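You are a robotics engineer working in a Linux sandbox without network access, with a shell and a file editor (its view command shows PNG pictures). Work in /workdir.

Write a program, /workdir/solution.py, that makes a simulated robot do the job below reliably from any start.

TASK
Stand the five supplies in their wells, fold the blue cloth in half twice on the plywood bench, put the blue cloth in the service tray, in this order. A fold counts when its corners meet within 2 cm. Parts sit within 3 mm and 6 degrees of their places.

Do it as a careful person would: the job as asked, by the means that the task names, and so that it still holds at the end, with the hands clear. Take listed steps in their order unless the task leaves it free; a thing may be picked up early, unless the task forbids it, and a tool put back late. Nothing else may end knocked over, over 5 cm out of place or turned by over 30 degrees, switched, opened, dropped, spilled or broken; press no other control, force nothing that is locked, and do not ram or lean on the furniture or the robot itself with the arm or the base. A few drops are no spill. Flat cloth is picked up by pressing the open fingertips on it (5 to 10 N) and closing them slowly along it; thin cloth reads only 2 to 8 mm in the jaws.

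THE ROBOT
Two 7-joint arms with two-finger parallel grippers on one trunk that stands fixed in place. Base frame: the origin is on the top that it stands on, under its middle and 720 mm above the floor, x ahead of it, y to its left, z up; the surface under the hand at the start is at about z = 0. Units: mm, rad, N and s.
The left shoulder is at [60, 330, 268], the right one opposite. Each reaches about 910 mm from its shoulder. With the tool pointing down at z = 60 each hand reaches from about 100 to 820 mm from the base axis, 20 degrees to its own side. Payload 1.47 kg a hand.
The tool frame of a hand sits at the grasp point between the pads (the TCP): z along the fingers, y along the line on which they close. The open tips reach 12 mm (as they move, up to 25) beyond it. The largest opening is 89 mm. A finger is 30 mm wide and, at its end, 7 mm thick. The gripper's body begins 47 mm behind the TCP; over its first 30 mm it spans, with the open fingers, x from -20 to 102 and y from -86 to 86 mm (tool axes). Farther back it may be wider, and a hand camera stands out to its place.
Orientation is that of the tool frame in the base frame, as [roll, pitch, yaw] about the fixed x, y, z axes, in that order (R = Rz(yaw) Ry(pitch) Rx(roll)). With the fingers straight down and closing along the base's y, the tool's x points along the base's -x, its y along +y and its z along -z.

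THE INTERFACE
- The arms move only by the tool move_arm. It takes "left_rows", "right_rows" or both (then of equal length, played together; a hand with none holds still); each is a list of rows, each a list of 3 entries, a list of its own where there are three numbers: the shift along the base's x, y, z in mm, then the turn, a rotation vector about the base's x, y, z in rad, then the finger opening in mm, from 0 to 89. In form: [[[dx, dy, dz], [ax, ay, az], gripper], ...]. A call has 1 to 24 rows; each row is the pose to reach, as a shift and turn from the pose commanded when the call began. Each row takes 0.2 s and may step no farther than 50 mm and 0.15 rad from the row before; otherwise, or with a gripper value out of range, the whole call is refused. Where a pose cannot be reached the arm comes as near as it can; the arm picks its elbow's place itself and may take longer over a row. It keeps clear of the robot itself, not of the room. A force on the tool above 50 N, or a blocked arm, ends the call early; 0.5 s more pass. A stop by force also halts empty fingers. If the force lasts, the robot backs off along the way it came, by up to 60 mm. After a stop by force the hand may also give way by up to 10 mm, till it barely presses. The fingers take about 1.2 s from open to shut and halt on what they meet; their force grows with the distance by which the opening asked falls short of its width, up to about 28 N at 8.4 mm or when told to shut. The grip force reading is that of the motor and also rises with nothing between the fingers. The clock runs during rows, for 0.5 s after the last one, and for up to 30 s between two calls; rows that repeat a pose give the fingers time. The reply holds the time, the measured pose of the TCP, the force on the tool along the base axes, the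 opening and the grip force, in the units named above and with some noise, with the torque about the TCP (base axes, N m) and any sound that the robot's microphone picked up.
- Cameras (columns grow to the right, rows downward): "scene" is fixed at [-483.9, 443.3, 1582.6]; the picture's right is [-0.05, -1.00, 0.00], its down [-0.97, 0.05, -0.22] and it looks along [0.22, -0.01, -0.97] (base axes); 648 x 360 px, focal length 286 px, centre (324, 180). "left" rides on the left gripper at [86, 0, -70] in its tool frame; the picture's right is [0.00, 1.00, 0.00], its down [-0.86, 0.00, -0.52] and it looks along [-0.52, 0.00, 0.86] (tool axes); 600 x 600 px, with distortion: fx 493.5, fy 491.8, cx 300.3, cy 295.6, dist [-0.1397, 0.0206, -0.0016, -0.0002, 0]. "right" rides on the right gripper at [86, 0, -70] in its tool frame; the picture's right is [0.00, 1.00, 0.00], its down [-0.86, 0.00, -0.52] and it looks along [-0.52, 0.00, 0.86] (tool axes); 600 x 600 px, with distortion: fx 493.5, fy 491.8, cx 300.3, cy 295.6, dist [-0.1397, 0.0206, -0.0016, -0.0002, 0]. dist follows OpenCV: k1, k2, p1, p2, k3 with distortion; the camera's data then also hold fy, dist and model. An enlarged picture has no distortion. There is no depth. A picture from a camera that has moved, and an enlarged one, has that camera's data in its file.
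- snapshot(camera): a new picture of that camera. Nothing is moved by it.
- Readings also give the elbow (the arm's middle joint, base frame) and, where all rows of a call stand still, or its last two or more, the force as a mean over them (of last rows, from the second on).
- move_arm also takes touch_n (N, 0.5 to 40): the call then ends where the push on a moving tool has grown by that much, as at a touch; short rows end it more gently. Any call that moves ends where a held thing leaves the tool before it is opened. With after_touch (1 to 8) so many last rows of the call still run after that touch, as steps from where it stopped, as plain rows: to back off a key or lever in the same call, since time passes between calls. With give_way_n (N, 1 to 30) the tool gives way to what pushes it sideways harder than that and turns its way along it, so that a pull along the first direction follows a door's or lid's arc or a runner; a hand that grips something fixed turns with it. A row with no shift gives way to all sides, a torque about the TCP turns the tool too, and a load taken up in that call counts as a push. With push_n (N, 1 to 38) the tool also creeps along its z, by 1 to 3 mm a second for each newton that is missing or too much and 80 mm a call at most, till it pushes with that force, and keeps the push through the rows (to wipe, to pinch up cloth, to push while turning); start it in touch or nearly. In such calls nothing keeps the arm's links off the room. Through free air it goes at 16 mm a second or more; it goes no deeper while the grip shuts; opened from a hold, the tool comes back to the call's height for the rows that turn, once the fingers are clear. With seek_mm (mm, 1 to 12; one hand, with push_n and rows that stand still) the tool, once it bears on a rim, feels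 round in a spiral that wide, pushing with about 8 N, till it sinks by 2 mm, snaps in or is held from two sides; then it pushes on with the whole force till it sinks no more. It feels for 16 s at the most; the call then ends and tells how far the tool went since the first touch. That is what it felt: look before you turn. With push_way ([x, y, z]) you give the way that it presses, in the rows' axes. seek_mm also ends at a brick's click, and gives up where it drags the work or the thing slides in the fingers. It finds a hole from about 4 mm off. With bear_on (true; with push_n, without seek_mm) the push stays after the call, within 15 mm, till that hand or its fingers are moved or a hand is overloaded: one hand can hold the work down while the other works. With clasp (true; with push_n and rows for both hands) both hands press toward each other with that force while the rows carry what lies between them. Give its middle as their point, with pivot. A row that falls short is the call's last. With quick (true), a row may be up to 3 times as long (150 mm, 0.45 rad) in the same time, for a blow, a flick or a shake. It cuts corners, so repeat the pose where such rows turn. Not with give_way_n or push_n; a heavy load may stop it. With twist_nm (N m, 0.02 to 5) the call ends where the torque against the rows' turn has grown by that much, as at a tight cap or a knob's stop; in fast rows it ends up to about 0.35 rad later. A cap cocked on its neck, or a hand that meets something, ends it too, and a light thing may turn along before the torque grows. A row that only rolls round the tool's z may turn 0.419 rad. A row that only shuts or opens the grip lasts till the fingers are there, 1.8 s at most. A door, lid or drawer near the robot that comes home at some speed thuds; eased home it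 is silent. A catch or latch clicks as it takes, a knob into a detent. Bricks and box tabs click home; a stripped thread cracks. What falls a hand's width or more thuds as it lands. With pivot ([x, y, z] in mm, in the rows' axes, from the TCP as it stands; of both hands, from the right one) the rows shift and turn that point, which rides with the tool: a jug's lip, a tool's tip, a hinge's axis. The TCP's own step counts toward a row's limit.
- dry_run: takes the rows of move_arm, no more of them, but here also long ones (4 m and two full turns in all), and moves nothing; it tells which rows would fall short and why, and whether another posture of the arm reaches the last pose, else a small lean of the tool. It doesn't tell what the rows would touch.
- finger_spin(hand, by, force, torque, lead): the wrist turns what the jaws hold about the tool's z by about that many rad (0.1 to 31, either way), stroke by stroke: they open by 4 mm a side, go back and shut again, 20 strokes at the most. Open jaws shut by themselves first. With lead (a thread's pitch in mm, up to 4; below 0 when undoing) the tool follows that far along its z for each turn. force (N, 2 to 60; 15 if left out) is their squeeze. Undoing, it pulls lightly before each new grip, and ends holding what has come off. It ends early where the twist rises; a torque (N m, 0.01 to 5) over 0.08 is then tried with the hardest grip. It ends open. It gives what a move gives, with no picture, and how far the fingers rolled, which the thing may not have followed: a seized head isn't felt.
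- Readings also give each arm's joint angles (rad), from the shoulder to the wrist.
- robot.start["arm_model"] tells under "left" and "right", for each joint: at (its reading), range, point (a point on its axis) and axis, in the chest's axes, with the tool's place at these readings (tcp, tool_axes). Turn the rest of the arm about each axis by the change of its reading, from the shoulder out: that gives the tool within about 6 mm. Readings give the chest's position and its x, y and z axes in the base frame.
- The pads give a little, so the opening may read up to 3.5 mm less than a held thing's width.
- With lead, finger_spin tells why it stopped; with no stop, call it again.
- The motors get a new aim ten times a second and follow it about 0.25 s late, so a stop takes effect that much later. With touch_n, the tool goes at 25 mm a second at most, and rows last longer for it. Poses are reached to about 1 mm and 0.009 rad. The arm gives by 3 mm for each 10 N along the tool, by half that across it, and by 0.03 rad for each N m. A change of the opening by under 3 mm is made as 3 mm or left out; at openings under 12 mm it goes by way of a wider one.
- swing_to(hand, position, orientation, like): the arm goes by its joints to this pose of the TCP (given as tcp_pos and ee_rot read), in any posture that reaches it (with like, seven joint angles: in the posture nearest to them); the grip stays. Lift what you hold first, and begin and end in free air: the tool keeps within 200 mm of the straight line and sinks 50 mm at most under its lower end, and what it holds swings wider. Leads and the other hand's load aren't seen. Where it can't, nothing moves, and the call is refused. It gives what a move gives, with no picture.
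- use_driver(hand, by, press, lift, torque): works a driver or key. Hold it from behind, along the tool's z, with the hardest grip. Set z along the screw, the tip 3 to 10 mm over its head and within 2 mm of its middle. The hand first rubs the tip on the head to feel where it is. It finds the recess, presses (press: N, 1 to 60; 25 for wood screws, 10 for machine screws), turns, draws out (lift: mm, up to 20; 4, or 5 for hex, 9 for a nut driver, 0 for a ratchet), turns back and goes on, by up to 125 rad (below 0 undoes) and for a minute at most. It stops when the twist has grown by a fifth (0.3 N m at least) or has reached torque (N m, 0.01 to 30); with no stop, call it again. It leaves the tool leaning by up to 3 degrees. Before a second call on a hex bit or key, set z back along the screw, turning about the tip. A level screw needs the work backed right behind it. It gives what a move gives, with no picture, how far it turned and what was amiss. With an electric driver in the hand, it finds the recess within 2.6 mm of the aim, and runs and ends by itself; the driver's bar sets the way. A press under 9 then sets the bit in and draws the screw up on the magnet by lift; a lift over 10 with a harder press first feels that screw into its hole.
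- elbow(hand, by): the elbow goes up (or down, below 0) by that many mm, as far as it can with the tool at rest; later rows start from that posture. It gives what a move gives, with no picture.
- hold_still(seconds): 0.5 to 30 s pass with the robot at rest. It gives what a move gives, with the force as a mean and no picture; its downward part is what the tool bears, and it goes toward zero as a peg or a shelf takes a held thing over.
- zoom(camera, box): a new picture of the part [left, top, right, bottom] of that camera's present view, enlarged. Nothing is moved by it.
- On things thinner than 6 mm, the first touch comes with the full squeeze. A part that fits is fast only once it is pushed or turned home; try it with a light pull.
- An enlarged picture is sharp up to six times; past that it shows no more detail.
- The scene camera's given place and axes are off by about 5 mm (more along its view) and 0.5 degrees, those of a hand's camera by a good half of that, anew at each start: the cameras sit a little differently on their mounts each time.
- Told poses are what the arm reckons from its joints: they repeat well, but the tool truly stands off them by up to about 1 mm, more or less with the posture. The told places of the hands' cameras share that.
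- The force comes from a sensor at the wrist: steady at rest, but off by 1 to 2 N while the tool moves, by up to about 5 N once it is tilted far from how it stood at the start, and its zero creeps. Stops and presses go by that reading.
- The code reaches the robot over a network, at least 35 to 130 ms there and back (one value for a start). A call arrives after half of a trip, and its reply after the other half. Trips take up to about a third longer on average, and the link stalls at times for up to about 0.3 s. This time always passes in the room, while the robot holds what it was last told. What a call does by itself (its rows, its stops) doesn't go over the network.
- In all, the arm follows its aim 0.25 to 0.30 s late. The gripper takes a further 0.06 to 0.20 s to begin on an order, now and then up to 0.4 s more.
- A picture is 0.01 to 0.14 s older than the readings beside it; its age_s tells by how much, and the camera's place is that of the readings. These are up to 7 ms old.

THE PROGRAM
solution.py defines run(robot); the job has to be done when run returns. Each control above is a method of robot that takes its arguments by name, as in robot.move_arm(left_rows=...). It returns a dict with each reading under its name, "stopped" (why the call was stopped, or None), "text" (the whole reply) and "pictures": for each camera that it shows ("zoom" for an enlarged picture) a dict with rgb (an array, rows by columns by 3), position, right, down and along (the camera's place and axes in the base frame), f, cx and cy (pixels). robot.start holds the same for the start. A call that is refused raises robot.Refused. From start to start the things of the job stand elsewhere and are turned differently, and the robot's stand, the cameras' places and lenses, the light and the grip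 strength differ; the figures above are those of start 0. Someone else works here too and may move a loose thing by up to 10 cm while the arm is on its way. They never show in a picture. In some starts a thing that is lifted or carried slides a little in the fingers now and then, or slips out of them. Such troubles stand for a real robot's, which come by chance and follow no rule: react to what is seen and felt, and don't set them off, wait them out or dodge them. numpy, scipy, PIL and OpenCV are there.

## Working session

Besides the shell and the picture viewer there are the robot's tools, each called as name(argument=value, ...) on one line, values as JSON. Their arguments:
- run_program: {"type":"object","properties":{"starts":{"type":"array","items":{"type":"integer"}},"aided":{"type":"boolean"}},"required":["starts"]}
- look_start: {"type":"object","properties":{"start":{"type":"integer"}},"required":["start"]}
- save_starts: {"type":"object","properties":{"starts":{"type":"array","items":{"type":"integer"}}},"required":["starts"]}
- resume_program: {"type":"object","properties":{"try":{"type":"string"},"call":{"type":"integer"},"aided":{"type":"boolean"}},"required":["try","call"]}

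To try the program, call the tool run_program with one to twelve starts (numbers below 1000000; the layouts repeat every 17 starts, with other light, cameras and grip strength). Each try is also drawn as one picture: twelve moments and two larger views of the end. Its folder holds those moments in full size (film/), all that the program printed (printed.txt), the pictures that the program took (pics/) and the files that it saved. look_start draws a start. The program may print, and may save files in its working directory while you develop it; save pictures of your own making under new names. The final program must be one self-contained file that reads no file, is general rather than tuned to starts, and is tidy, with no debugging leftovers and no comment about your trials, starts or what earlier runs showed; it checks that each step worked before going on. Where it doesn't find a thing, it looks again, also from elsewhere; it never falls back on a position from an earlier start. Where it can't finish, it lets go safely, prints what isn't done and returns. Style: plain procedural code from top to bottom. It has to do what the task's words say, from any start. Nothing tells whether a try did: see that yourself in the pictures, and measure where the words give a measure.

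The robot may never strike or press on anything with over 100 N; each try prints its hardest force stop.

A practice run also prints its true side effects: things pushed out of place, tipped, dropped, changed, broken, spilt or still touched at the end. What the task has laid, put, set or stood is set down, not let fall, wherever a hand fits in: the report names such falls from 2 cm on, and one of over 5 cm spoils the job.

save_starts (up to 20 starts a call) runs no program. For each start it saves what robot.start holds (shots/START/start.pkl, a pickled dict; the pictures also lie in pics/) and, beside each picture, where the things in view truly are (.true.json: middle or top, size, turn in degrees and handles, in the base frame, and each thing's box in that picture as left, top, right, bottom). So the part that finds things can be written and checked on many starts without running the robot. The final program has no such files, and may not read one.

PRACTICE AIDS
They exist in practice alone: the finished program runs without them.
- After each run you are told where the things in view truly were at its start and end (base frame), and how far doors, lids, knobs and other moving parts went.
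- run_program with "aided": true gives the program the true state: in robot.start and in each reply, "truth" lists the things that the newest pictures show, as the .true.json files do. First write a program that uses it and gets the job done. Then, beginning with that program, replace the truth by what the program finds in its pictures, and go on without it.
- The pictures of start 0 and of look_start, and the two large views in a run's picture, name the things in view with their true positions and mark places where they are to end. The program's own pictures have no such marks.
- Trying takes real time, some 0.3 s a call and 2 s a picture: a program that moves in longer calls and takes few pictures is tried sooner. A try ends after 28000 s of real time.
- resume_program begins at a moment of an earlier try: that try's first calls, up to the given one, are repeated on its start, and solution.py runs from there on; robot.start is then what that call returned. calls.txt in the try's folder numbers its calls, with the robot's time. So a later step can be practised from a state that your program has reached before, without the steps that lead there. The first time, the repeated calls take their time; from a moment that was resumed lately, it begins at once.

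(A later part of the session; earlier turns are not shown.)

View /tmp/m.png

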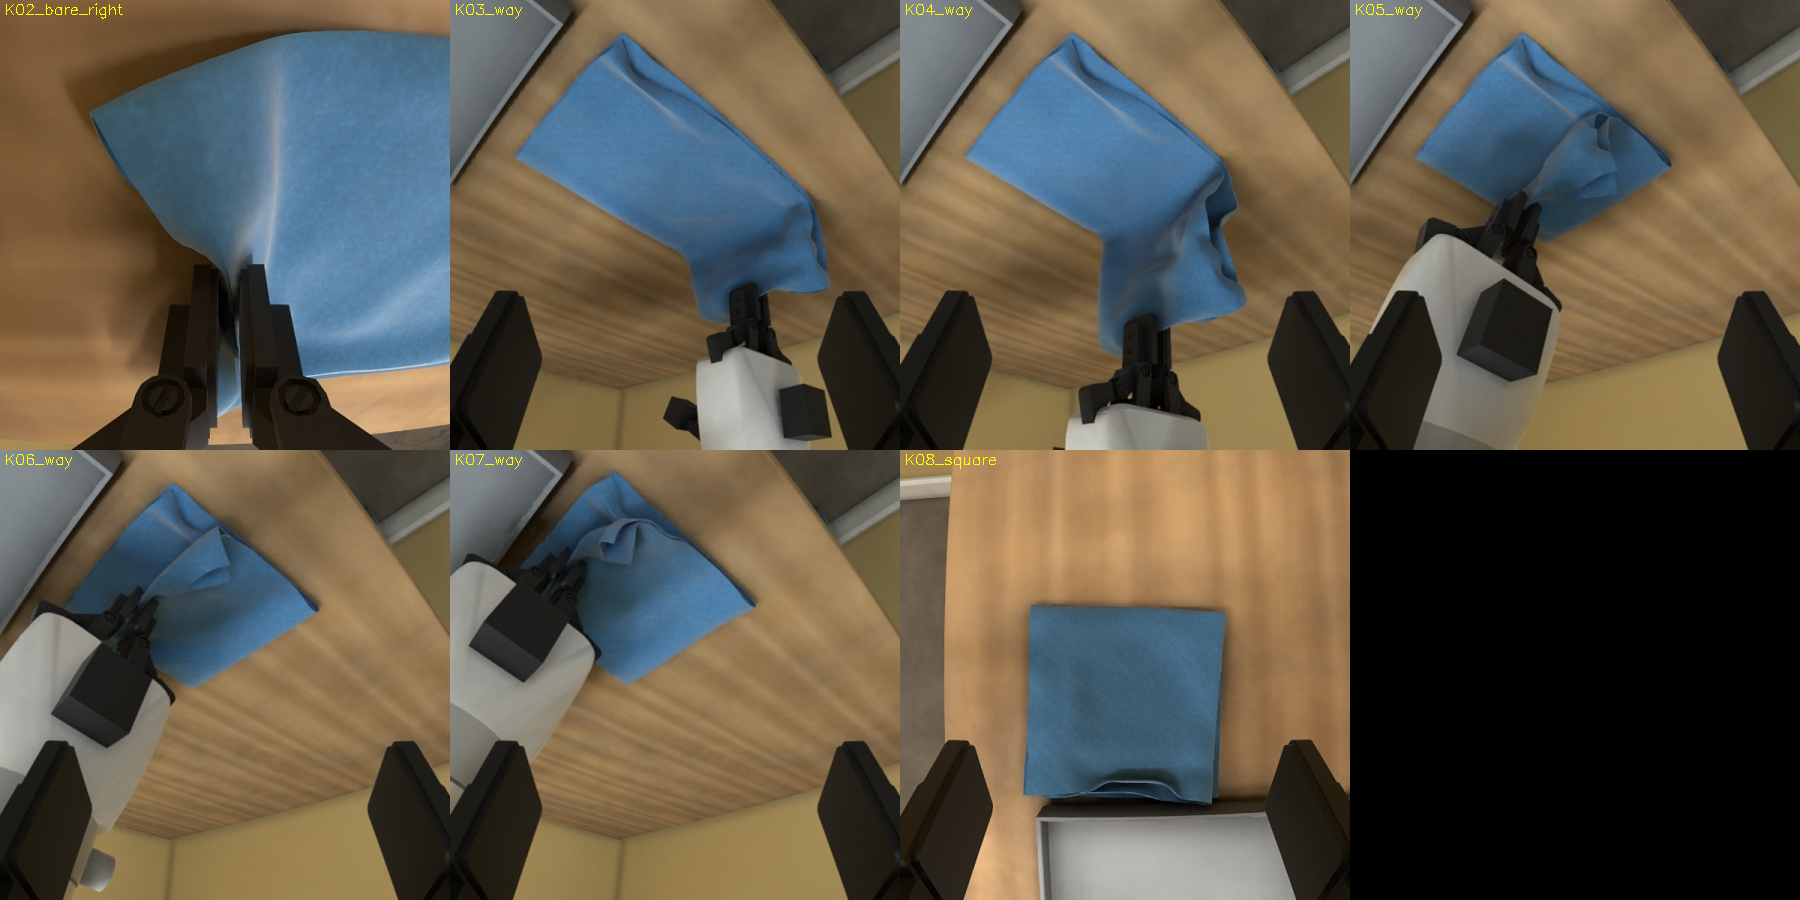

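```bash
cd /workdir; ls; wc -l src/*.py dev/*.py; cat build.sh dev/go.sh; cat /tmp/p0.py; cat src/0_debug.py; cat src/1_motion.py
```

```text
build.sh
dev
pics
runs
shots
solution.py
src
start0
summ.py
    43 src/0_debug.py
   273 src/1_motion.py
   124 src/2_tray.py
   173 src/3_see_supplies.py
   297 src/4_supplies.py
   142 src/5_see_cloth.py
   179 src/6_cloth.py
   215 src/7_fold.py
    15 src/9_main.py
    19 dev/begin.py
    17 dev/crop.py
    16 dev/data.py
    22 dev/exp.py
    12 dev/exp_cloth.py
    98 dev/exp_common.py
    19 dev/exp_d1.py
    62 dev/exp_e1.py
    18 dev/exp_e10.py
    17 dev/exp_e11.py
    17 dev/exp_e12.py
    92 dev/exp_e2.py
    34 dev/exp_e3.py
    54 dev/exp_e4.py
    28 dev/exp_e5.py
    27 dev/exp_e6.py
    55 dev/exp_e7.py
    39 dev/exp_e8.py
    26 dev/exp_e9.py
    39 dev/exp_f1.py
     9 dev/exp_f2.py
    25 dev/exp_iron.py
    34 dev/exp_m1.py
    23 dev/exp_p1.py
    16 dev/exp_park.py
    23 dev/exp_roll.py
    20 dev/exp_s1.py
    10 dev/exp_supplies.py
    35 dev/exp_views.py
    13 dev/grid.py
    10 dev/k.py
    17 dev/kin.py
    17 dev/lib.py
    12 dev/mont.py
     2 dev/p0.py
    16 dev/raw.py
    14 dev/seq.py
    26 dev/t_survey.py
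  2494 total
#!/bin/bash
cd /workdir; cat src/0_debug.py src/[1-8]_*.py ${@:-src/9_main.py} > solution.py; python3 -c "import solution"; rm -f log.txt
#!/bin/bash
# go.sh 'python statements changing P'
cd /workdir; (cat /tmp/p0.py; echo "$1") > /tmp/p.py; ./build.sh /tmp/p.py dev/begin.py ${2:-dev/exp_f1.py}
P = {'landing': ((90, 104, 15), (55, 69, 8), (20, 36, 0), (-8, 12, 0), (-8, 7, 0)), 'offset': 9, 'lay': ((200, 152), (160, 122), (70, 57), (10, 17), (0, 7)),
     'fourth': ((38, 4), (44, 4), (38, 5))}
import pickle
import numpy as np
LOG = open('log.txt', 'a', buffering=1)
np.set_printoptions(precision=1, suppress=True, linewidth=200)
def note(*a): print(*a, file=LOG)
def log(r, hs, tag=''):
    for h in hs:
        p = pose(h)
        note(f"{r['time']:6.1f} {tag} {h[0]} {p[:3]} l{np.degrees(p[3:5]).round(1)} y{np.degrees(p[5]):.0f} F{S['frame'].T@r[h+'_wrist_force']} w{r[h+'_gripper_width']} T{(S['frame'].T@r[h+'_ft_torque']*1000).round()} q{np.round(r[h+'_joint angles'],1).tolist()}")
    std = ('time:', 'left_', 'right_', 'chest', 'left joints', 'right joints', 'stops so far')
    for l in r['text'].split('\n'):
        if not l.startswith(std): note('    >>', l)
def truth(name):
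    for t in S.get('truth') or []:
        if t['name'] == name and 'centre' in t: return t
def true_corners(tag=''):
    t = truth('blue cloth')
    if not t: return None
    C = np.array(t['own_corners']) @ S['frame']
    d = [round(size(C[i] - C[j])) for i, j in ((0, 1), (1, 2), (2, 3), (3, 0), (0, 2), (1, 3))]
    note('   CLOTH', tag, round(S['reply']['time']), C.round().astype(int).tolist(), d, t['lies_open'], t['top_z']); return C
def keep(tag, **what):
    S['n'] = S.get('n', 0) + 1
    file = f"K{S['n']:02d}_{tag}"
    pickle.dump(dict(what, truth=S.get('truth'), frame=S['frame'], tray=S.get('tray')), open(file + '.pkl', 'wb'))
    return file
def keep_cloth(tag, picture, top, low, outline, marks=()):
    C = true_corners(tag)
    name = keep(tag, picture=picture)
    im = np.ascontiguousarray(top[..., ::-1].astype(np.uint8))
    at = lambda p: tuple(int(x) for x in np.asarray(p)[:2] - low)
    if outline is not None: cv2.drawContours(im, [(outline - low).astype(np.int32)[:, None]], -1, (255, 255, 255), 1)
    for p in marks: cv2.circle(im, at(p), 7, (0, 255, 255), 1)
    for p in C if C is not None else []: cv2.circle(im, at(p), 4, (0, 0, 255), -1)
    cv2.imwrite(name + '.png', im[::-1])

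def true_place(name):
    t = truth(name)
    return t and (np.array(t['centre']) @ S['frame'], t['tilt'])
def keep_marked(tag, picture, points):
    im = np.ascontiguousarray(picture['rgb'][..., ::-1])
    for q in np.nan_to_num(project(picture, points)).astype(int): cv2.circle(im, tuple(map(int, q)), 4, (0, 255, 255), 1)
    cv2.imwrite(keep(tag, picture=picture) + '.jpg', im)
import cv2
import numpy as np
from scipy.optimize import least_squares
from scipy.spatial.transform import Rotation as Rot

HANDS = ('left', 'right')
DEG = np.pi / 180
DOWN = np.diag([-1., 1., -1.])
SHOULDER_Z = 268
MAST_RADIUS = 55
CAMERA_AT = np.array([86., 0., -70.])
CAMERA_TILT = 31.15 * DEG
U, V, UP = np.array([1., 0.]), np.array([0., 1.]), np.array([0., 0., 1.])

# What is known while the program runs: the robot, its last reply, the bench frame and so on.
S = {}


# ---------------------------------------------------------------- geometry
# All places are in the bench frame: u along the bench, v across it, z up.
# A pose is [u, v, z, lean toward u, lean toward v, yaw, finger opening].

def size(v):
    return float(np.linalg.norm(v))


def unit(v):
    return np.asarray(v, float) / max(size(v), 1e-9)


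def heading(v):
    return np.arctan2(v[1], v[0])


def way(angle):
    return np.array([np.cos(angle), np.sin(angle)])


def across(v):
    return np.array([-v[1], v[0]])


def turning(a, b):
    """The shortest rotation from one direction to another."""
    normal = np.cross(a, b)
    return Rot.from_rotvec(unit(normal) * np.arctan2(size(normal), np.dot(a, b))).as_matrix()


def shoulder(hand):
    return (S['frame'].T @ [60, 330 if hand == 'left' else -330, 0])[:2]


def axes(p):
    return Rot.from_rotvec([p[4], -p[3], 0]).as_matrix() @ Rot.from_euler('z', p[5]).as_matrix() @ DOWN


def lean_and_yaw(R):
    lean = unit(R[:2, 2]) * np.arccos(np.clip(-R[2, 2], -1, 1))
    turn = Rot.from_rotvec([lean[1], -lean[0], 0]).as_matrix().T @ R @ DOWN
    return lean, np.arctan2(turn[1, 0], turn[0, 0])


def make_pose(hand, at, yaw, lean=(0, 0), grip=None):
    """A pose whose yaw is unwound into the range of the wrist."""
    outward = heading(np.asarray(at)[:2] - shoulder(hand))
    return np.array([*at, *lean, outward + (yaw - outward) % (2 * np.pi), S['grip'][hand] if grip is None else grip])


def pose_with(hand, at, R, grip=None):
    lean, yaw = lean_and_yaw(R)
    return make_pose(hand, at, yaw, lean, grip)


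def pose(hand):
    """The present pose of a hand."""
    reply, frame = S['reply'], S['frame']
    at = frame.T @ reply[hand + '_tcp_pos']
    lean, yaw = lean_and_yaw(frame.T @ Rot.from_euler('xyz', reply[hand + '_ee_rot']).as_matrix())
    q = reply[hand + '_joint angles']
    wound = heading(at[:2] - shoulder(hand)) + np.pi + (q[6] + q[4] * np.cos(q[5])) * (1 if hand == 'left' else -1)
    return np.array([*at, *lean, wound + (yaw - wound + np.pi) % (2 * np.pi) - np.pi, S['grip'][hand]])


def backed_off(p, distance):
    return np.array([*(p[:3] - axes(p)[:, 2] * distance), *p[3:]])


def shifted(p, by=(0, 0), up=0, grip=None):
    return np.array([p[0] + by[0], p[1] + by[1], p[2] + up, *p[3:6], p[6] if grip is None else grip])


def raised(p, z):
    return shifted(p, up=max(0, z - p[2]))


def tip_length(opening):
    return np.interp(opening, [40, 50, 60, 70, 80, 89], [24.5, 22.6, 21, 18.5, 15.5, 12])


def tip_height(p):
    """The height of the lowest corner of the fingertips."""
    R = axes(p)
    return p[2] + R[2, 2] * tip_length(p[6]) - 15 * abs(R[2, 0]) - (p[6] / 2 + 5) * abs(R[2, 1])


def stretch_of(hand, p):
    """The distance from shoulder to wrist that a pose needs."""
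    z = axes(p)[:, 2]
    d = p[:3] - 247 * z - [*shoulder(hand), SHOULDER_Z]
    return size(d - 76 * unit(d - z * (d @ z)))


def in_reach(hand, p):
    return stretch_of(hand, p) < 623 - 14 * size(p[3:5])


def leaning(hand, at, point, yaw, toward=None, least=0, grip=None):
    """The pose that puts a point of the tool at a place, leaning no more than its reach needs."""
    toward = unit(np.asarray(at)[:2] - shoulder(hand) if toward is None else toward)
    for angle in np.arange(least, 88, 2) * DEG:
        p = make_pose(hand, at, yaw, toward * angle, grip)
        p[:3] -= axes(p) @ point
        p[2] += max(0, 2 - tip_height(p))
        if in_reach(hand, p):
            break
    return p


def camera_pose(hand, at, target, yaw, grip=89):
    """The pose that has the hand's camera at a place, looking at a target."""
    along = unit(np.subtract(target, at))
    down = np.array([*way(yaw), 0])
    down = unit(down - along * (down @ along))
    c, s = np.cos(CAMERA_TILT), np.sin(CAMERA_TILT)
    R = np.array([np.cross(down, along), down, along]).T @ [[0, 1, 0], [-c, 0, -s], [-s, 0, c]]
    return pose_with(hand, at - R @ CAMERA_AT, R, grip)


# ---------------------------------------------------------------- motion

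def opening(hand):
    return S['reply'][hand + '_gripper_width']


def rows_to(hand, poses):
    now, frame = pose(hand), S['frame']
    return [[(frame @ (p[:3] - now[:3])).tolist(),
             (frame @ Rot.from_matrix(axes(p) @ axes(now).T).as_rotvec()).tolist(),
             float(np.clip(p[6], 0, 89))] for p in poses]


def move(paths, step=45., turn=0.135, **options):
    """Moves the hands together through their lists of poses; False if a call ended early."""
    stops = {hand: [pose(hand), *path] for hand, path in paths.items()}
    rows = {hand: [] for hand in paths}
    for i in range(min(map(len, paths.values()))):
        legs = {hand: stops[hand][i + 1] - stops[hand][i] for hand in paths}
        n = int(np.ceil(max(max(1, size(d[:3]) / step, (size(d[3:5]) + abs(d[5])) / turn) for d in legs.values())))
        for hand, d in legs.items():
            rows[hand] += [stops[hand][i] + d * k / n for k in range(1, n + 1)]
    while any(rows.values()):
        batch = {hand: rows_to(hand, rows[hand][:24]) for hand in paths}
        n = min([len(r) for r in batch.values()] + [i for r in batch.values() for i, x in enumerate(r) if size(x[1]) > 2.4])
        reply = S['reply'] = S['robot'].move_arm(**{hand + '_rows': r[:n] for hand, r in batch.items()}, **options)
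        for hand in paths:
            S['grip'][hand] = rows[hand][n - 1][6]
            del rows[hand][:n]
        log(reply, paths)  #DBG
        if reply['stopped'] or 'short by' in reply['text']:
            return False
    return True


def move_fast(paths):
    return move(paths, step=120, turn=0.38, quick=True)


def rehearse(hand, poses):
    """What the robot says of a way through poses, without moving."""
    text = S['robot'].dry_run(**{hand + '_rows': rows_to(hand, poses)})['text']
    note('   dry', poses[-1][:3], np.round(poses[-1][3:6] / DEG), text[:230].replace('\n', ' '))  #DBG
    return text


def reachable(hand, poses):
    return 'short by' not in rehearse(hand, poses)


def elbow_up_joints(hand, p):
    """Rough joint angles of the plain posture, elbow up, for a pose."""
    side = 1 if hand == 'right' else -1
    wrist = p[:3] - 247 * axes(p)[:, 2] - [*shoulder(hand), SHOULDER_Z]
    outward, out = heading(wrist), size(wrist[:2]) - 60
    far = np.clip(np.hypot(out, wrist[2]), 120, 640)
    rise = np.arctan2(wrist[2], out) + np.arccos(np.clip((298**2 + far**2 - 351**2) / (2 * 298 * far), -1, 1))
    q2 = np.pi / 2 - rise - 0.18
    q4 = np.pi + 0.39 - np.arccos(np.clip((298**2 + 351**2 - far**2) / (2 * 298 * 351), -1, 1))
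    q6 = max(0.3, q4 - q2 - p[3:5] @ way(outward))
    q1 = outward + heading(S['frame'][:2, 0])
    return [float(q) for q in (side * q1, q2, 0, q4, 0, q6, side * (np.pi - p[5] + outward))]


def swing(hand, p):
    """Takes a hand through free air by its joints; False where there is no such way."""
    frame = S['frame']
    try:
        S['reply'] = S['robot'].swing_to(hand=hand, position=(frame @ p[:3]).tolist(), like=elbow_up_joints(hand, p),
                                         orientation=Rot.from_matrix(frame @ axes(p)).as_euler('xyz').tolist())
        log(S['reply'], [hand], 'swing')  #DBG
    except S['robot'].Refused as e:
        note('swing refused', p, e)  #DBG
        return False
    return not S['reply']['stopped']


def travel(hand, p):
    """Takes an empty hand through free air to a pose."""
    if swing(hand, p):
        return abs(p[6] - S['grip'][hand]) < 3 or move({hand: [p]})
    return move({hand: [p]})


# ---------------------------------------------------------------- cameras

def corrected(picture, error):
    """The picture with its camera shifted and turned a little, in its own axes."""
    R = np.array([picture['right'], picture['down'], picture['along']]).T
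    right, down, along = (R @ Rot.from_rotvec(error[3:]).as_matrix()).T
    return dict(picture, position=picture['position'] + R @ error[:3], right=right, down=down, along=along)


def in_frame(picture, frame):
    return dict(picture, **{key: frame.T @ picture[key] for key in ('position', 'right', 'down', 'along')})


def take_picture(hand):
    reply = S['robot'].snapshot(camera=hand)
    S['truth'] = reply.get('truth')  #DBG
    return corrected(in_frame(reply['pictures'][hand], S['frame']), S['camera error'].get(hand, np.zeros(6)))


def project(picture, points):
    """The pixels at which points appear; NaN for those far outside the view."""
    d = np.asarray(points, float) - picture['position']
    depth = d @ picture['along']
    depth = np.where(depth > 1, depth, np.nan)
    x, y = d @ picture['right'] / depth, d @ picture['down'] / depth
    k1, k2, p1, p2, k3 = picture.get('dist', np.zeros(5))
    r2 = x * x + y * y
    scale = np.where(r2 < 1.3, 1 + r2 * (k1 + r2 * (k2 + r2 * k3)), np.nan)
    return np.stack([picture['cx'] + picture['f'] * (x * scale + 2 * p1 * x * y + p2 * (r2 + 2 * x * x)),
                     picture['cy'] + picture.get('fy', picture['f']) * (y * scale + p1 * (r2 + 2 * y * y) + 2 * p2 * x * y)], -1)


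def sample(image, pixels):
    """An image's values at a two-dimensional array of pixels; zero outside it."""
    pixels = np.nan_to_num(pixels, nan=-9).astype(np.float32)
    return cv2.remap(image, pixels[..., 0], pixels[..., 1], cv2.INTER_LINEAR)


def colours_at(picture, points):
    return sample(picture['rgb'].astype(np.float32), project(picture, points))


def disc(diameter):
    return cv2.getStructuringElement(cv2.MORPH_ELLIPSE, (diameter, diameter))


def top_view(picture, low, high, z):
    """The picture as a map of the plane at height z, one pixel a millimetre; rows run along v."""
    u, v = np.meshgrid(np.arange(low[0], high[0]), np.arange(low[1], high[1]))
    return colours_at(picture, np.dstack([u, v, np.full(u.shape, z)]))
```

```bash
cd /workdir; cat src/5_see_cloth.py; cat src/6_cloth.py
```

```text
# ---------------------------------------------------------------- seeing the cloth

SIDE = 336


def blueness_of(colours):
    return (colours[..., 2] - colours[..., 0]) / (colours[..., 2] + colours[..., 0] + 12)


def cloth_outline(top, low):
    """The outline of the largest blue patch in a top view, or None."""
    top = cv2.GaussianBlur(top, (0, 0), 0.8)
    red, green, blue = cv2.split(top)
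    blueness = blueness_of(top)
    core = ((blueness > 0.18) & (green > 1.1 * red) & (blue > 25)).astype(np.uint8)
    core = cv2.morphologyEx(core, cv2.MORPH_OPEN, disc(3))
    if core.sum() < 1500:
        return None
    bench = cv2.dilate(core, disc(31)) > cv2.dilate(core, disc(15))
    limit = np.median(blueness[bench])
    near = cv2.dilate(core, disc(13)) | cv2.morphologyEx(core, cv2.MORPH_CLOSE, disc(35))
    mask = near & (blueness > (limit + np.median(blueness[core > 0])) / 2 - 0.08)
    mask = cv2.morphologyEx(mask, cv2.MORPH_OPEN, disc(3))
    contours = cv2.findContours(mask, cv2.RETR_EXTERNAL, cv2.CHAIN_APPROX_NONE)[0]
    return max(contours, key=cv2.contourArea)[:, 0] + np.asarray(low, float)


def area_of(outline):
    return cv2.contourArea(outline.astype(np.float32))


def tips_of(outline, radius=30):
    """The outline's tips, sharpest first, each as (place, inward direction, share of a disc that is cloth)."""
    pixels = np.round(outline - outline.min(0) + radius + 1).astype(np.int32)
    mask = np.zeros(pixels.max(0)[::-1] + radius + 2, np.float32)
    cv2.drawContours(mask, [pixels[:, None]], -1, 1, -1)
    y, x = np.mgrid[-radius:radius + 1, -radius:radius + 1].astype(np.float32)
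    ring = (x * x + y * y <= radius * radius).astype(np.float32)
    share, dx, dy = [cv2.filter2D(mask, -1, k)[pixels[:, 1], pixels[:, 0]] for k in (ring / ring.sum(), ring * x, ring * y)]
    tips = []
    for i in np.argsort(share):
        if share[i] < 0.45 and all(size(outline[i] - tip[0]) > 30 for tip in tips):
            tips.append((outline[i], unit([dx[i], dy[i]]), share[i]))
    return tips


def fit_edge(outline, a, b):
    """The outline's straight edge near a to b, as (point, direction, share of its length that is on the line)."""
    point, along, length = (a + b) / 2, unit(b - a), size(b - a)
    for band in (14, 7, 4):
        s, off = (outline - point) @ along, (outline - point) @ across(along)
        chosen = (abs(s) < length / 2 - 6) & (abs(off) < band)
        if chosen.sum() < 20:
            return point, along, 0
        slope, offset = np.polyfit(s[chosen], off[chosen], 1)
        point, along = point + across(along) * offset, unit(along + across(along) * slope)
    return point, along, len(np.unique(np.floor(s[chosen] / 4))) * 4 / (length - 8)


def crossing(first, second):
    return first[0] + first[1] * np.linalg.solve(np.array([first[1], -second[1]]).T, second[0] - first[0])[0]


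def corner_near(outline, guess, ways, reach):
    """Where the edges meet that leave a guessed corner in two directions."""
    first, second = [fit_edge(outline, guess + along * 10, guess + along * length) for along, length in zip(ways, reach)]
    return crossing(first, second) if min(first[2], second[2]) > 0.45 and abs(first[1] @ second[1]) < 0.4 else guess


def corners_of(outline):
    """The corners of a roughly rectangular outline: front right, front left, back left, back right."""
    box = cv2.boxPoints(cv2.minAreaRect(outline.astype(np.float32))).astype(float)
    box = np.roll(box, -np.argmax([unit(box[k] - box[(k + 1) % 4]) @ U for k in range(4)]), 0)
    edges = [fit_edge(outline, box[k], box[(k + 1) % 4]) for k in range(4)]
    if max(abs(edges[k - 1][1] @ edges[k][1]) for k in range(4)) > 0.5:
        return box
    return np.array([corner_near(outline, crossing(edges[k - 1], edges[k]), (edges[k][1], -edges[k - 1][1]), (120, 120)) for k in range(4)])


def sides_of(corners):
    """The lengths of the front, left, back and right sides."""
    return np.linalg.norm(np.roll(corners, -1, 0) - corners, axis=1)


def gap_at(outline, corner):
    """How much of a corner is missing, as where it is bent over."""
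    return np.linalg.norm(outline - corner, axis=1).min()


def lies_spread(outline):
    """Whether the cloth lies open, with a whole edge toward the front."""
    b, a, back_left, back_right = corners_of(outline)
    along = unit(b - a)
    note('   note spread?', round(size(b - a)), round(along[1], 2), round(area_of(outline) / SIDE**2, 2), round(fit_edge(outline, a, b)[2], 2),  #DBG
         round(unit(a - back_left) @ along, 2), round(unit(b - back_right) @ along, 2), round(gap_at(outline, a)), round(gap_at(outline, b)))  #DBG
    return (abs(size(b - a) - SIDE) < 14 and along[0] > 0.92 and area_of(outline) > 0.68 * SIDE**2 and fit_edge(outline, a, b)[2] > 0.5
            and abs(unit(a - back_left) @ along) < 0.2 and abs(unit(b - back_right) @ along) < 0.2
            and max(gap_at(outline, a), gap_at(outline, b)) < 36 and a[0] < 640)


def see_cloth(hand, camera, target, tag='look'):
    """Looks from a place at the bench right of the tray; gives the cloth's outline or None."""
    travel(hand, camera_pose(hand, np.array(camera), [*target, 0], np.pi))
    picture = take_picture(hand)
    low = np.round([S['tray'][0] + 124, -400])
    S['view'] = top_view(picture, low, (low[0] + 640, 500), 2.), low
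    outline = cloth_outline(*S['view'])
    keep_cloth(tag, picture, *S['view'], outline, corners_of(outline) if outline is not None else [])  #DBG
    return outline


def look_at_cloth(centre, height=590, tag='look'):
    return see_cloth('right', (*centre, height), centre, tag)


def front_edge():
    """Where the plywood ends toward the front in the last view."""
    top, low = S['view']
    warmth = -np.median(blueness_of(top[:, 180:430]), 1)
    v = low[1] + np.arange(3, len(warmth) - 3)
    return v[np.argmax((warmth[:-6] - warmth[6:]) * (v > S['tray'][1] + TRAY_HALF[1]) * (np.median(top[6:, 180:430, 0], 1) > 3))]


def corner_ahead(hand, ahead):
    """The corner of the lying cloth ahead of a hand that holds the other end, and how much of it is missing; or None."""
    side = U * (1 if hand == 'right' else -1)
    low = np.round(held_at(hand)[:2] + ahead * 155 - [130, 95])
    picture = take_picture(hand)
    top = top_view(picture, low, low + [260, 190], 1.)
    outline = cloth_outline(top, low)
    if outline is None:
        return None
    tip = outline[np.argmax(outline @ (side + ahead))]
    if top[tuple(np.clip(tip + ahead * 8 - low, 0, [259, 189]).astype(int)[::-1])].max() < 1:
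        return None
    near = outline[np.linalg.norm(outline - tip, axis=1) < 55]
    corner = corner_near(outline, side * np.max(near @ side) + ahead * np.max(near @ ahead), (-side, -ahead), (100, 70))
    note('   note ahead', hand, tip, corner, round(gap_at(outline, corner), 1)); true_corners('ahead')  #DBG
    keep_marked('ahead_' + hand, picture, [[*tip, 1], [*corner, 1]])  #DBG
    return corner, gap_at(outline, corner)


# ---------------------------------------------------------------- spreading the cloth

# A pinch that reads more than this holds two layers.
TWO_LAYERS = 3.3


def pinch_pose(hand, at, ridge, width):
    """Open fingertips on the bench at a place, set to raise a ridge along a direction."""
    toward = unit(ridge) * np.sign(ridge @ (at - shoulder(hand)))
    p = leaning(hand, (*at, 0), [0, 0, tip_length(width)], heading(ridge), toward, 0, width)
    return shifted(p, toward * min(13, 60 * size(p[3:5])), -tip_height(p))


def press(paths, push):
    """Goes through poses while pressing down; a hair's shift from row to row keeps each of them at its time."""
    move({hand: [shifted(p, U * 0.03 * k) for k, p in enumerate(path)] for hand, path in paths.items()}, push_n=push, push_way=[0, 0, -1])


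def press_down(poses, push):
    """Sets the fingertips down and waits till they press."""
    move({hand: [shifted(p, up=45), shifted(p, up=7)] for hand, p in poses.items()}, step=30)
    press({hand: [pose(hand)] * 9 for hand in poses}, push)


def closing(width):
    return [*np.arange(width, 12, -3.5), *[0] * 6]


def note_hold(hand):
    S['hold'][hand] = np.array([-np.clip(axes(pose(hand))[2, 0] * 40, -12, 12), 0, 22])


def holds_cloth(hand):
    return S['grip'][hand] == 0 and opening(hand) > 1.1


def held_at(hand):
    p = pose(hand)
    return p[:3] + axes(p) @ S['hold'][hand]


def carrying(hand, at, z, yaw, least=0, toward=None):
    """The pose that has the pinched cloth at a place; the right wrist stays far enough out to keep its elbow off the wall."""
    inward = shoulder(hand) - at
    if hand == 'right' and size(inward) < 410:
        toward, least = inward, np.arcsin(min((410 - size(inward)) / 270, 0.7)) / DEG
    return leaning(hand, (*at, z), S['hold'][hand], yaw, toward, least)


def move_pairs(pairs, step=38):
    return move({hand: [pair[hand] for pair in pairs] for hand in HANDS}, step=step)


def let_go(hand, outward=np.zeros(2)):
    """Lowers what the hand has pinched, and opens while drawing off, so that neither finger drags the cloth."""
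    p = shifted(pose(hand), up=min(0, 4 - tip_height(pose(hand))))
    steps = [(0, 0, 0), (14, 6, 0), (22, 10, 0), (32, 15, 0), (32, 15, 3), (32, 17, 15), (32, 19, 40), (32, 19, 110)]
    rows = [shifted(p, outward * by, up, width) for width, by, up in steps]
    if not move({hand: [shifted(p, up=max(0, 2 - tip_height(p))) for p in rows]}):
        move({hand: [shifted(pose(hand), grip=32), rows[-1]]})


def pinch(hand, p, push):
    """Presses the open fingertips on the cloth, closes them along it and lifts it a little."""
    travel(hand, shifted(p, up=110))
    press_down({hand: p}, push)
    press({hand: [shifted(pose(hand), grip=width) for width in closing(p[6])]}, push)
    note_hold(hand)
    move({hand: [shifted(pose(hand), up=14)] * 2})
    note('   note pinched', hand, p[6], opening(hand))  #DBG


def pinch_tip(hand, tip):
    """Pinches the cloth near a tip, as nearly along its middle line as the reach allows; a narrow pinch takes only the top layer."""
    place, inward, _ = tip
    outward, width = unit(place - shoulder(hand)), 24
    for depth, push in ((30, 8), (34, 10), (30, 12), (40, 8)):
        if S['grip'][hand] == 0:
            width += -5 if holds_cloth(hand) else 6
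            let_go(hand)
        for share in (0, 0.2, 0.5, 1, 3):
            ridge = unit(inward + outward * np.sign(outward @ inward) * share) * (1 if hand == 'right' else -1)
            p = pinch_pose(hand, place + inward * depth, ridge, max(width, 16))
            if size(p[3:5]) < 42 * DEG:
                break
        pinch(hand, p, push)
        if holds_cloth(hand) and opening(hand) < TWO_LAYERS:
            break
    return holds_cloth(hand)


def park_left():
    travel('left', make_pose('left', (130, 400, 330), np.pi, (10 * DEG, 0), 36))


def drag_out():
    """Hangs the held cloth over the front edge and drags it onto the bench; gives its trailing corner, or None."""
    start, along = np.array([max(S['tray'][0] + 155, 490), S['edge'] + 45]), way(-80 * DEG)
    here, yaw = held_at('right')[:2], pose('right')[5]
    move({'right': [carrying('right', here, 200, yaw), carrying('right', (here + start) / 2, 430, yaw)]})
    if not holds_cloth('right'):
        return None
    move({'right': [carrying('right', start, z, np.pi) for z in (480, 250, 70)] + [carrying('right', start + along * 380, 60, np.pi)]})
    target = start + along * 110
    for drawn in range(428, 580, 48):
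        move({'right': [carrying('right', start + along * drawn, 45, np.pi)]})
        outline = see_cloth('left', (*(target - U * 50), 300), target, 'trail')
        if outline is not None and outline[:, 1].max() < S['edge'] - 8:
            return min(tips_of(outline), key=lambda tip: tip[0] @ along + 100 * tip[2], default=None)
    return None


def lay_out_wide(first):
    """Lifts the cloth with both hands and drags it down flat; the right hand lets go.

    Held across, it is laid forward as a triangle; held by one edge, it is drawn back over the bench's front edge."""
    tray_u, edge, start = S['tray'][0], S['edge'], held_at('left')[:2]
    line, yaws = held_at('right')[:2] - start, np.array([pose(hand)[5] for hand in HANDS])
    span, middle = size(line) + (15 if first else -2), np.array([tray_u + 165, edge - 130])

    def pair(left, z, angle, yaws=(np.pi, np.pi)):
        return {'left': carrying('left', left, z, yaws[0], 14), 'right': carrying('right', left + way(angle) * span, z, yaws[1])}
    move_pairs([pair(start + (middle - start) * s, z, heading(line) * (1 - s) - 25 * DEG * s, yaws + (np.pi - yaws) * s)
                for s, z in ((0, 100), (0.33, 230), (0.66, 330), (1, 380))], 45)
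    note('   note span', round(size(line)), round(span), opening('left'), opening('right'))  #DBG
    if first or span > 335 or not (holds_cloth('left') and holds_cloth('right')):
        end, ahead, ends = np.array([max(tray_u + 190, 510), edge - 25]), way(68 * DEG), (158 * DEG, 158 * DEG)
        move_pairs([pair(end - ahead * s, z, -22 * DEG, ends) for s, z in ((350, 310), (345, 275), (220, 205), (60, 45), (0, 8))])
        return let_go('right', ahead)
    ends = (215 * DEG, 145 * DEG)
    move_pairs([pair(np.array([tray_u + min(190, 485 - span), edge + 40]), z, 0) for z in (380, 200, 55)], 45)
    move_pairs([pair(S['work'] + [205, -back], z, 0, ends) for back, z in ((140, 50), (320, 45), (305, 8))])
    let_go('right', -V)


def next_tip(outline):
    """The tip that is most likely the next corner, anticlockwise, after the one in the left hand."""
    hold = held_at('left')[:2]
    tips = [tip for tip in tips_of(outline) if size(tip[0] - hold) > 200 and 330 < size(tip[0] - shoulder('right')) < 850]
    ring = [tip for tip in tips if 262 < size(tip[0] - hold) < 340]
    next_ones = [tip for tip in ring if across(tip[0] - hold) @ (outline.mean(0) - hold) > 0]
    return min(next_ones or ring or tips, key=lambda tip: tip[2], default=None)


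def view_of_bench(tag='bench'):
    return look_at_cloth(S['tray'] + [365, 55], 590, tag)


def shake_out(outline, attempt):
    """Finds a corner of the cloth by dragging it, then the next one by laying it out, and spreads it by these two."""
    tips = sorted(tips_of(outline), key=lambda tip: not 400 < size(tip[0] - shoulder('right')) < 760)
    corner = drag_out() if tips and pinch_tip('right', tips[attempt // 2 % min(len(tips), 3)]) else None
    if corner is not None and pinch_tip('left', corner):
        for lay in range(3):
            lay_out_wide(lay == 0)
            outline = view_of_bench('wide')
            if outline is None or lies_spread(outline) or not holds_cloth('left') or lay == 2:
                break
            tip = next_tip(outline)
            if tip is None or not pinch_tip('right', tip):
                break
    for hand in HANDS:
        if S['grip'][hand] == 0:
            let_go(hand)


def smooth_corner(corner, inward):
    """Strokes a corner that stands up outward with the shut fingers, and presses it flat."""
    yaw = heading(across(inward) * -np.sign(across(inward)[0]))

    def at(inside, z):
        p = leaning('right', (*(corner + inward * inside), 0), [0, 0, tip_length(0)], yaw, grip=0)
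        return shifted(p, up=z - tip_height(p))
    travel('right', at(65, 80))
    move({'right': [at(65, 5), at(12, 4.5)]}, step=10)
    press({'right': [pose('right')] * 7}, 8)
    move({'right': [shifted(pose('right'), up=60)]})
```

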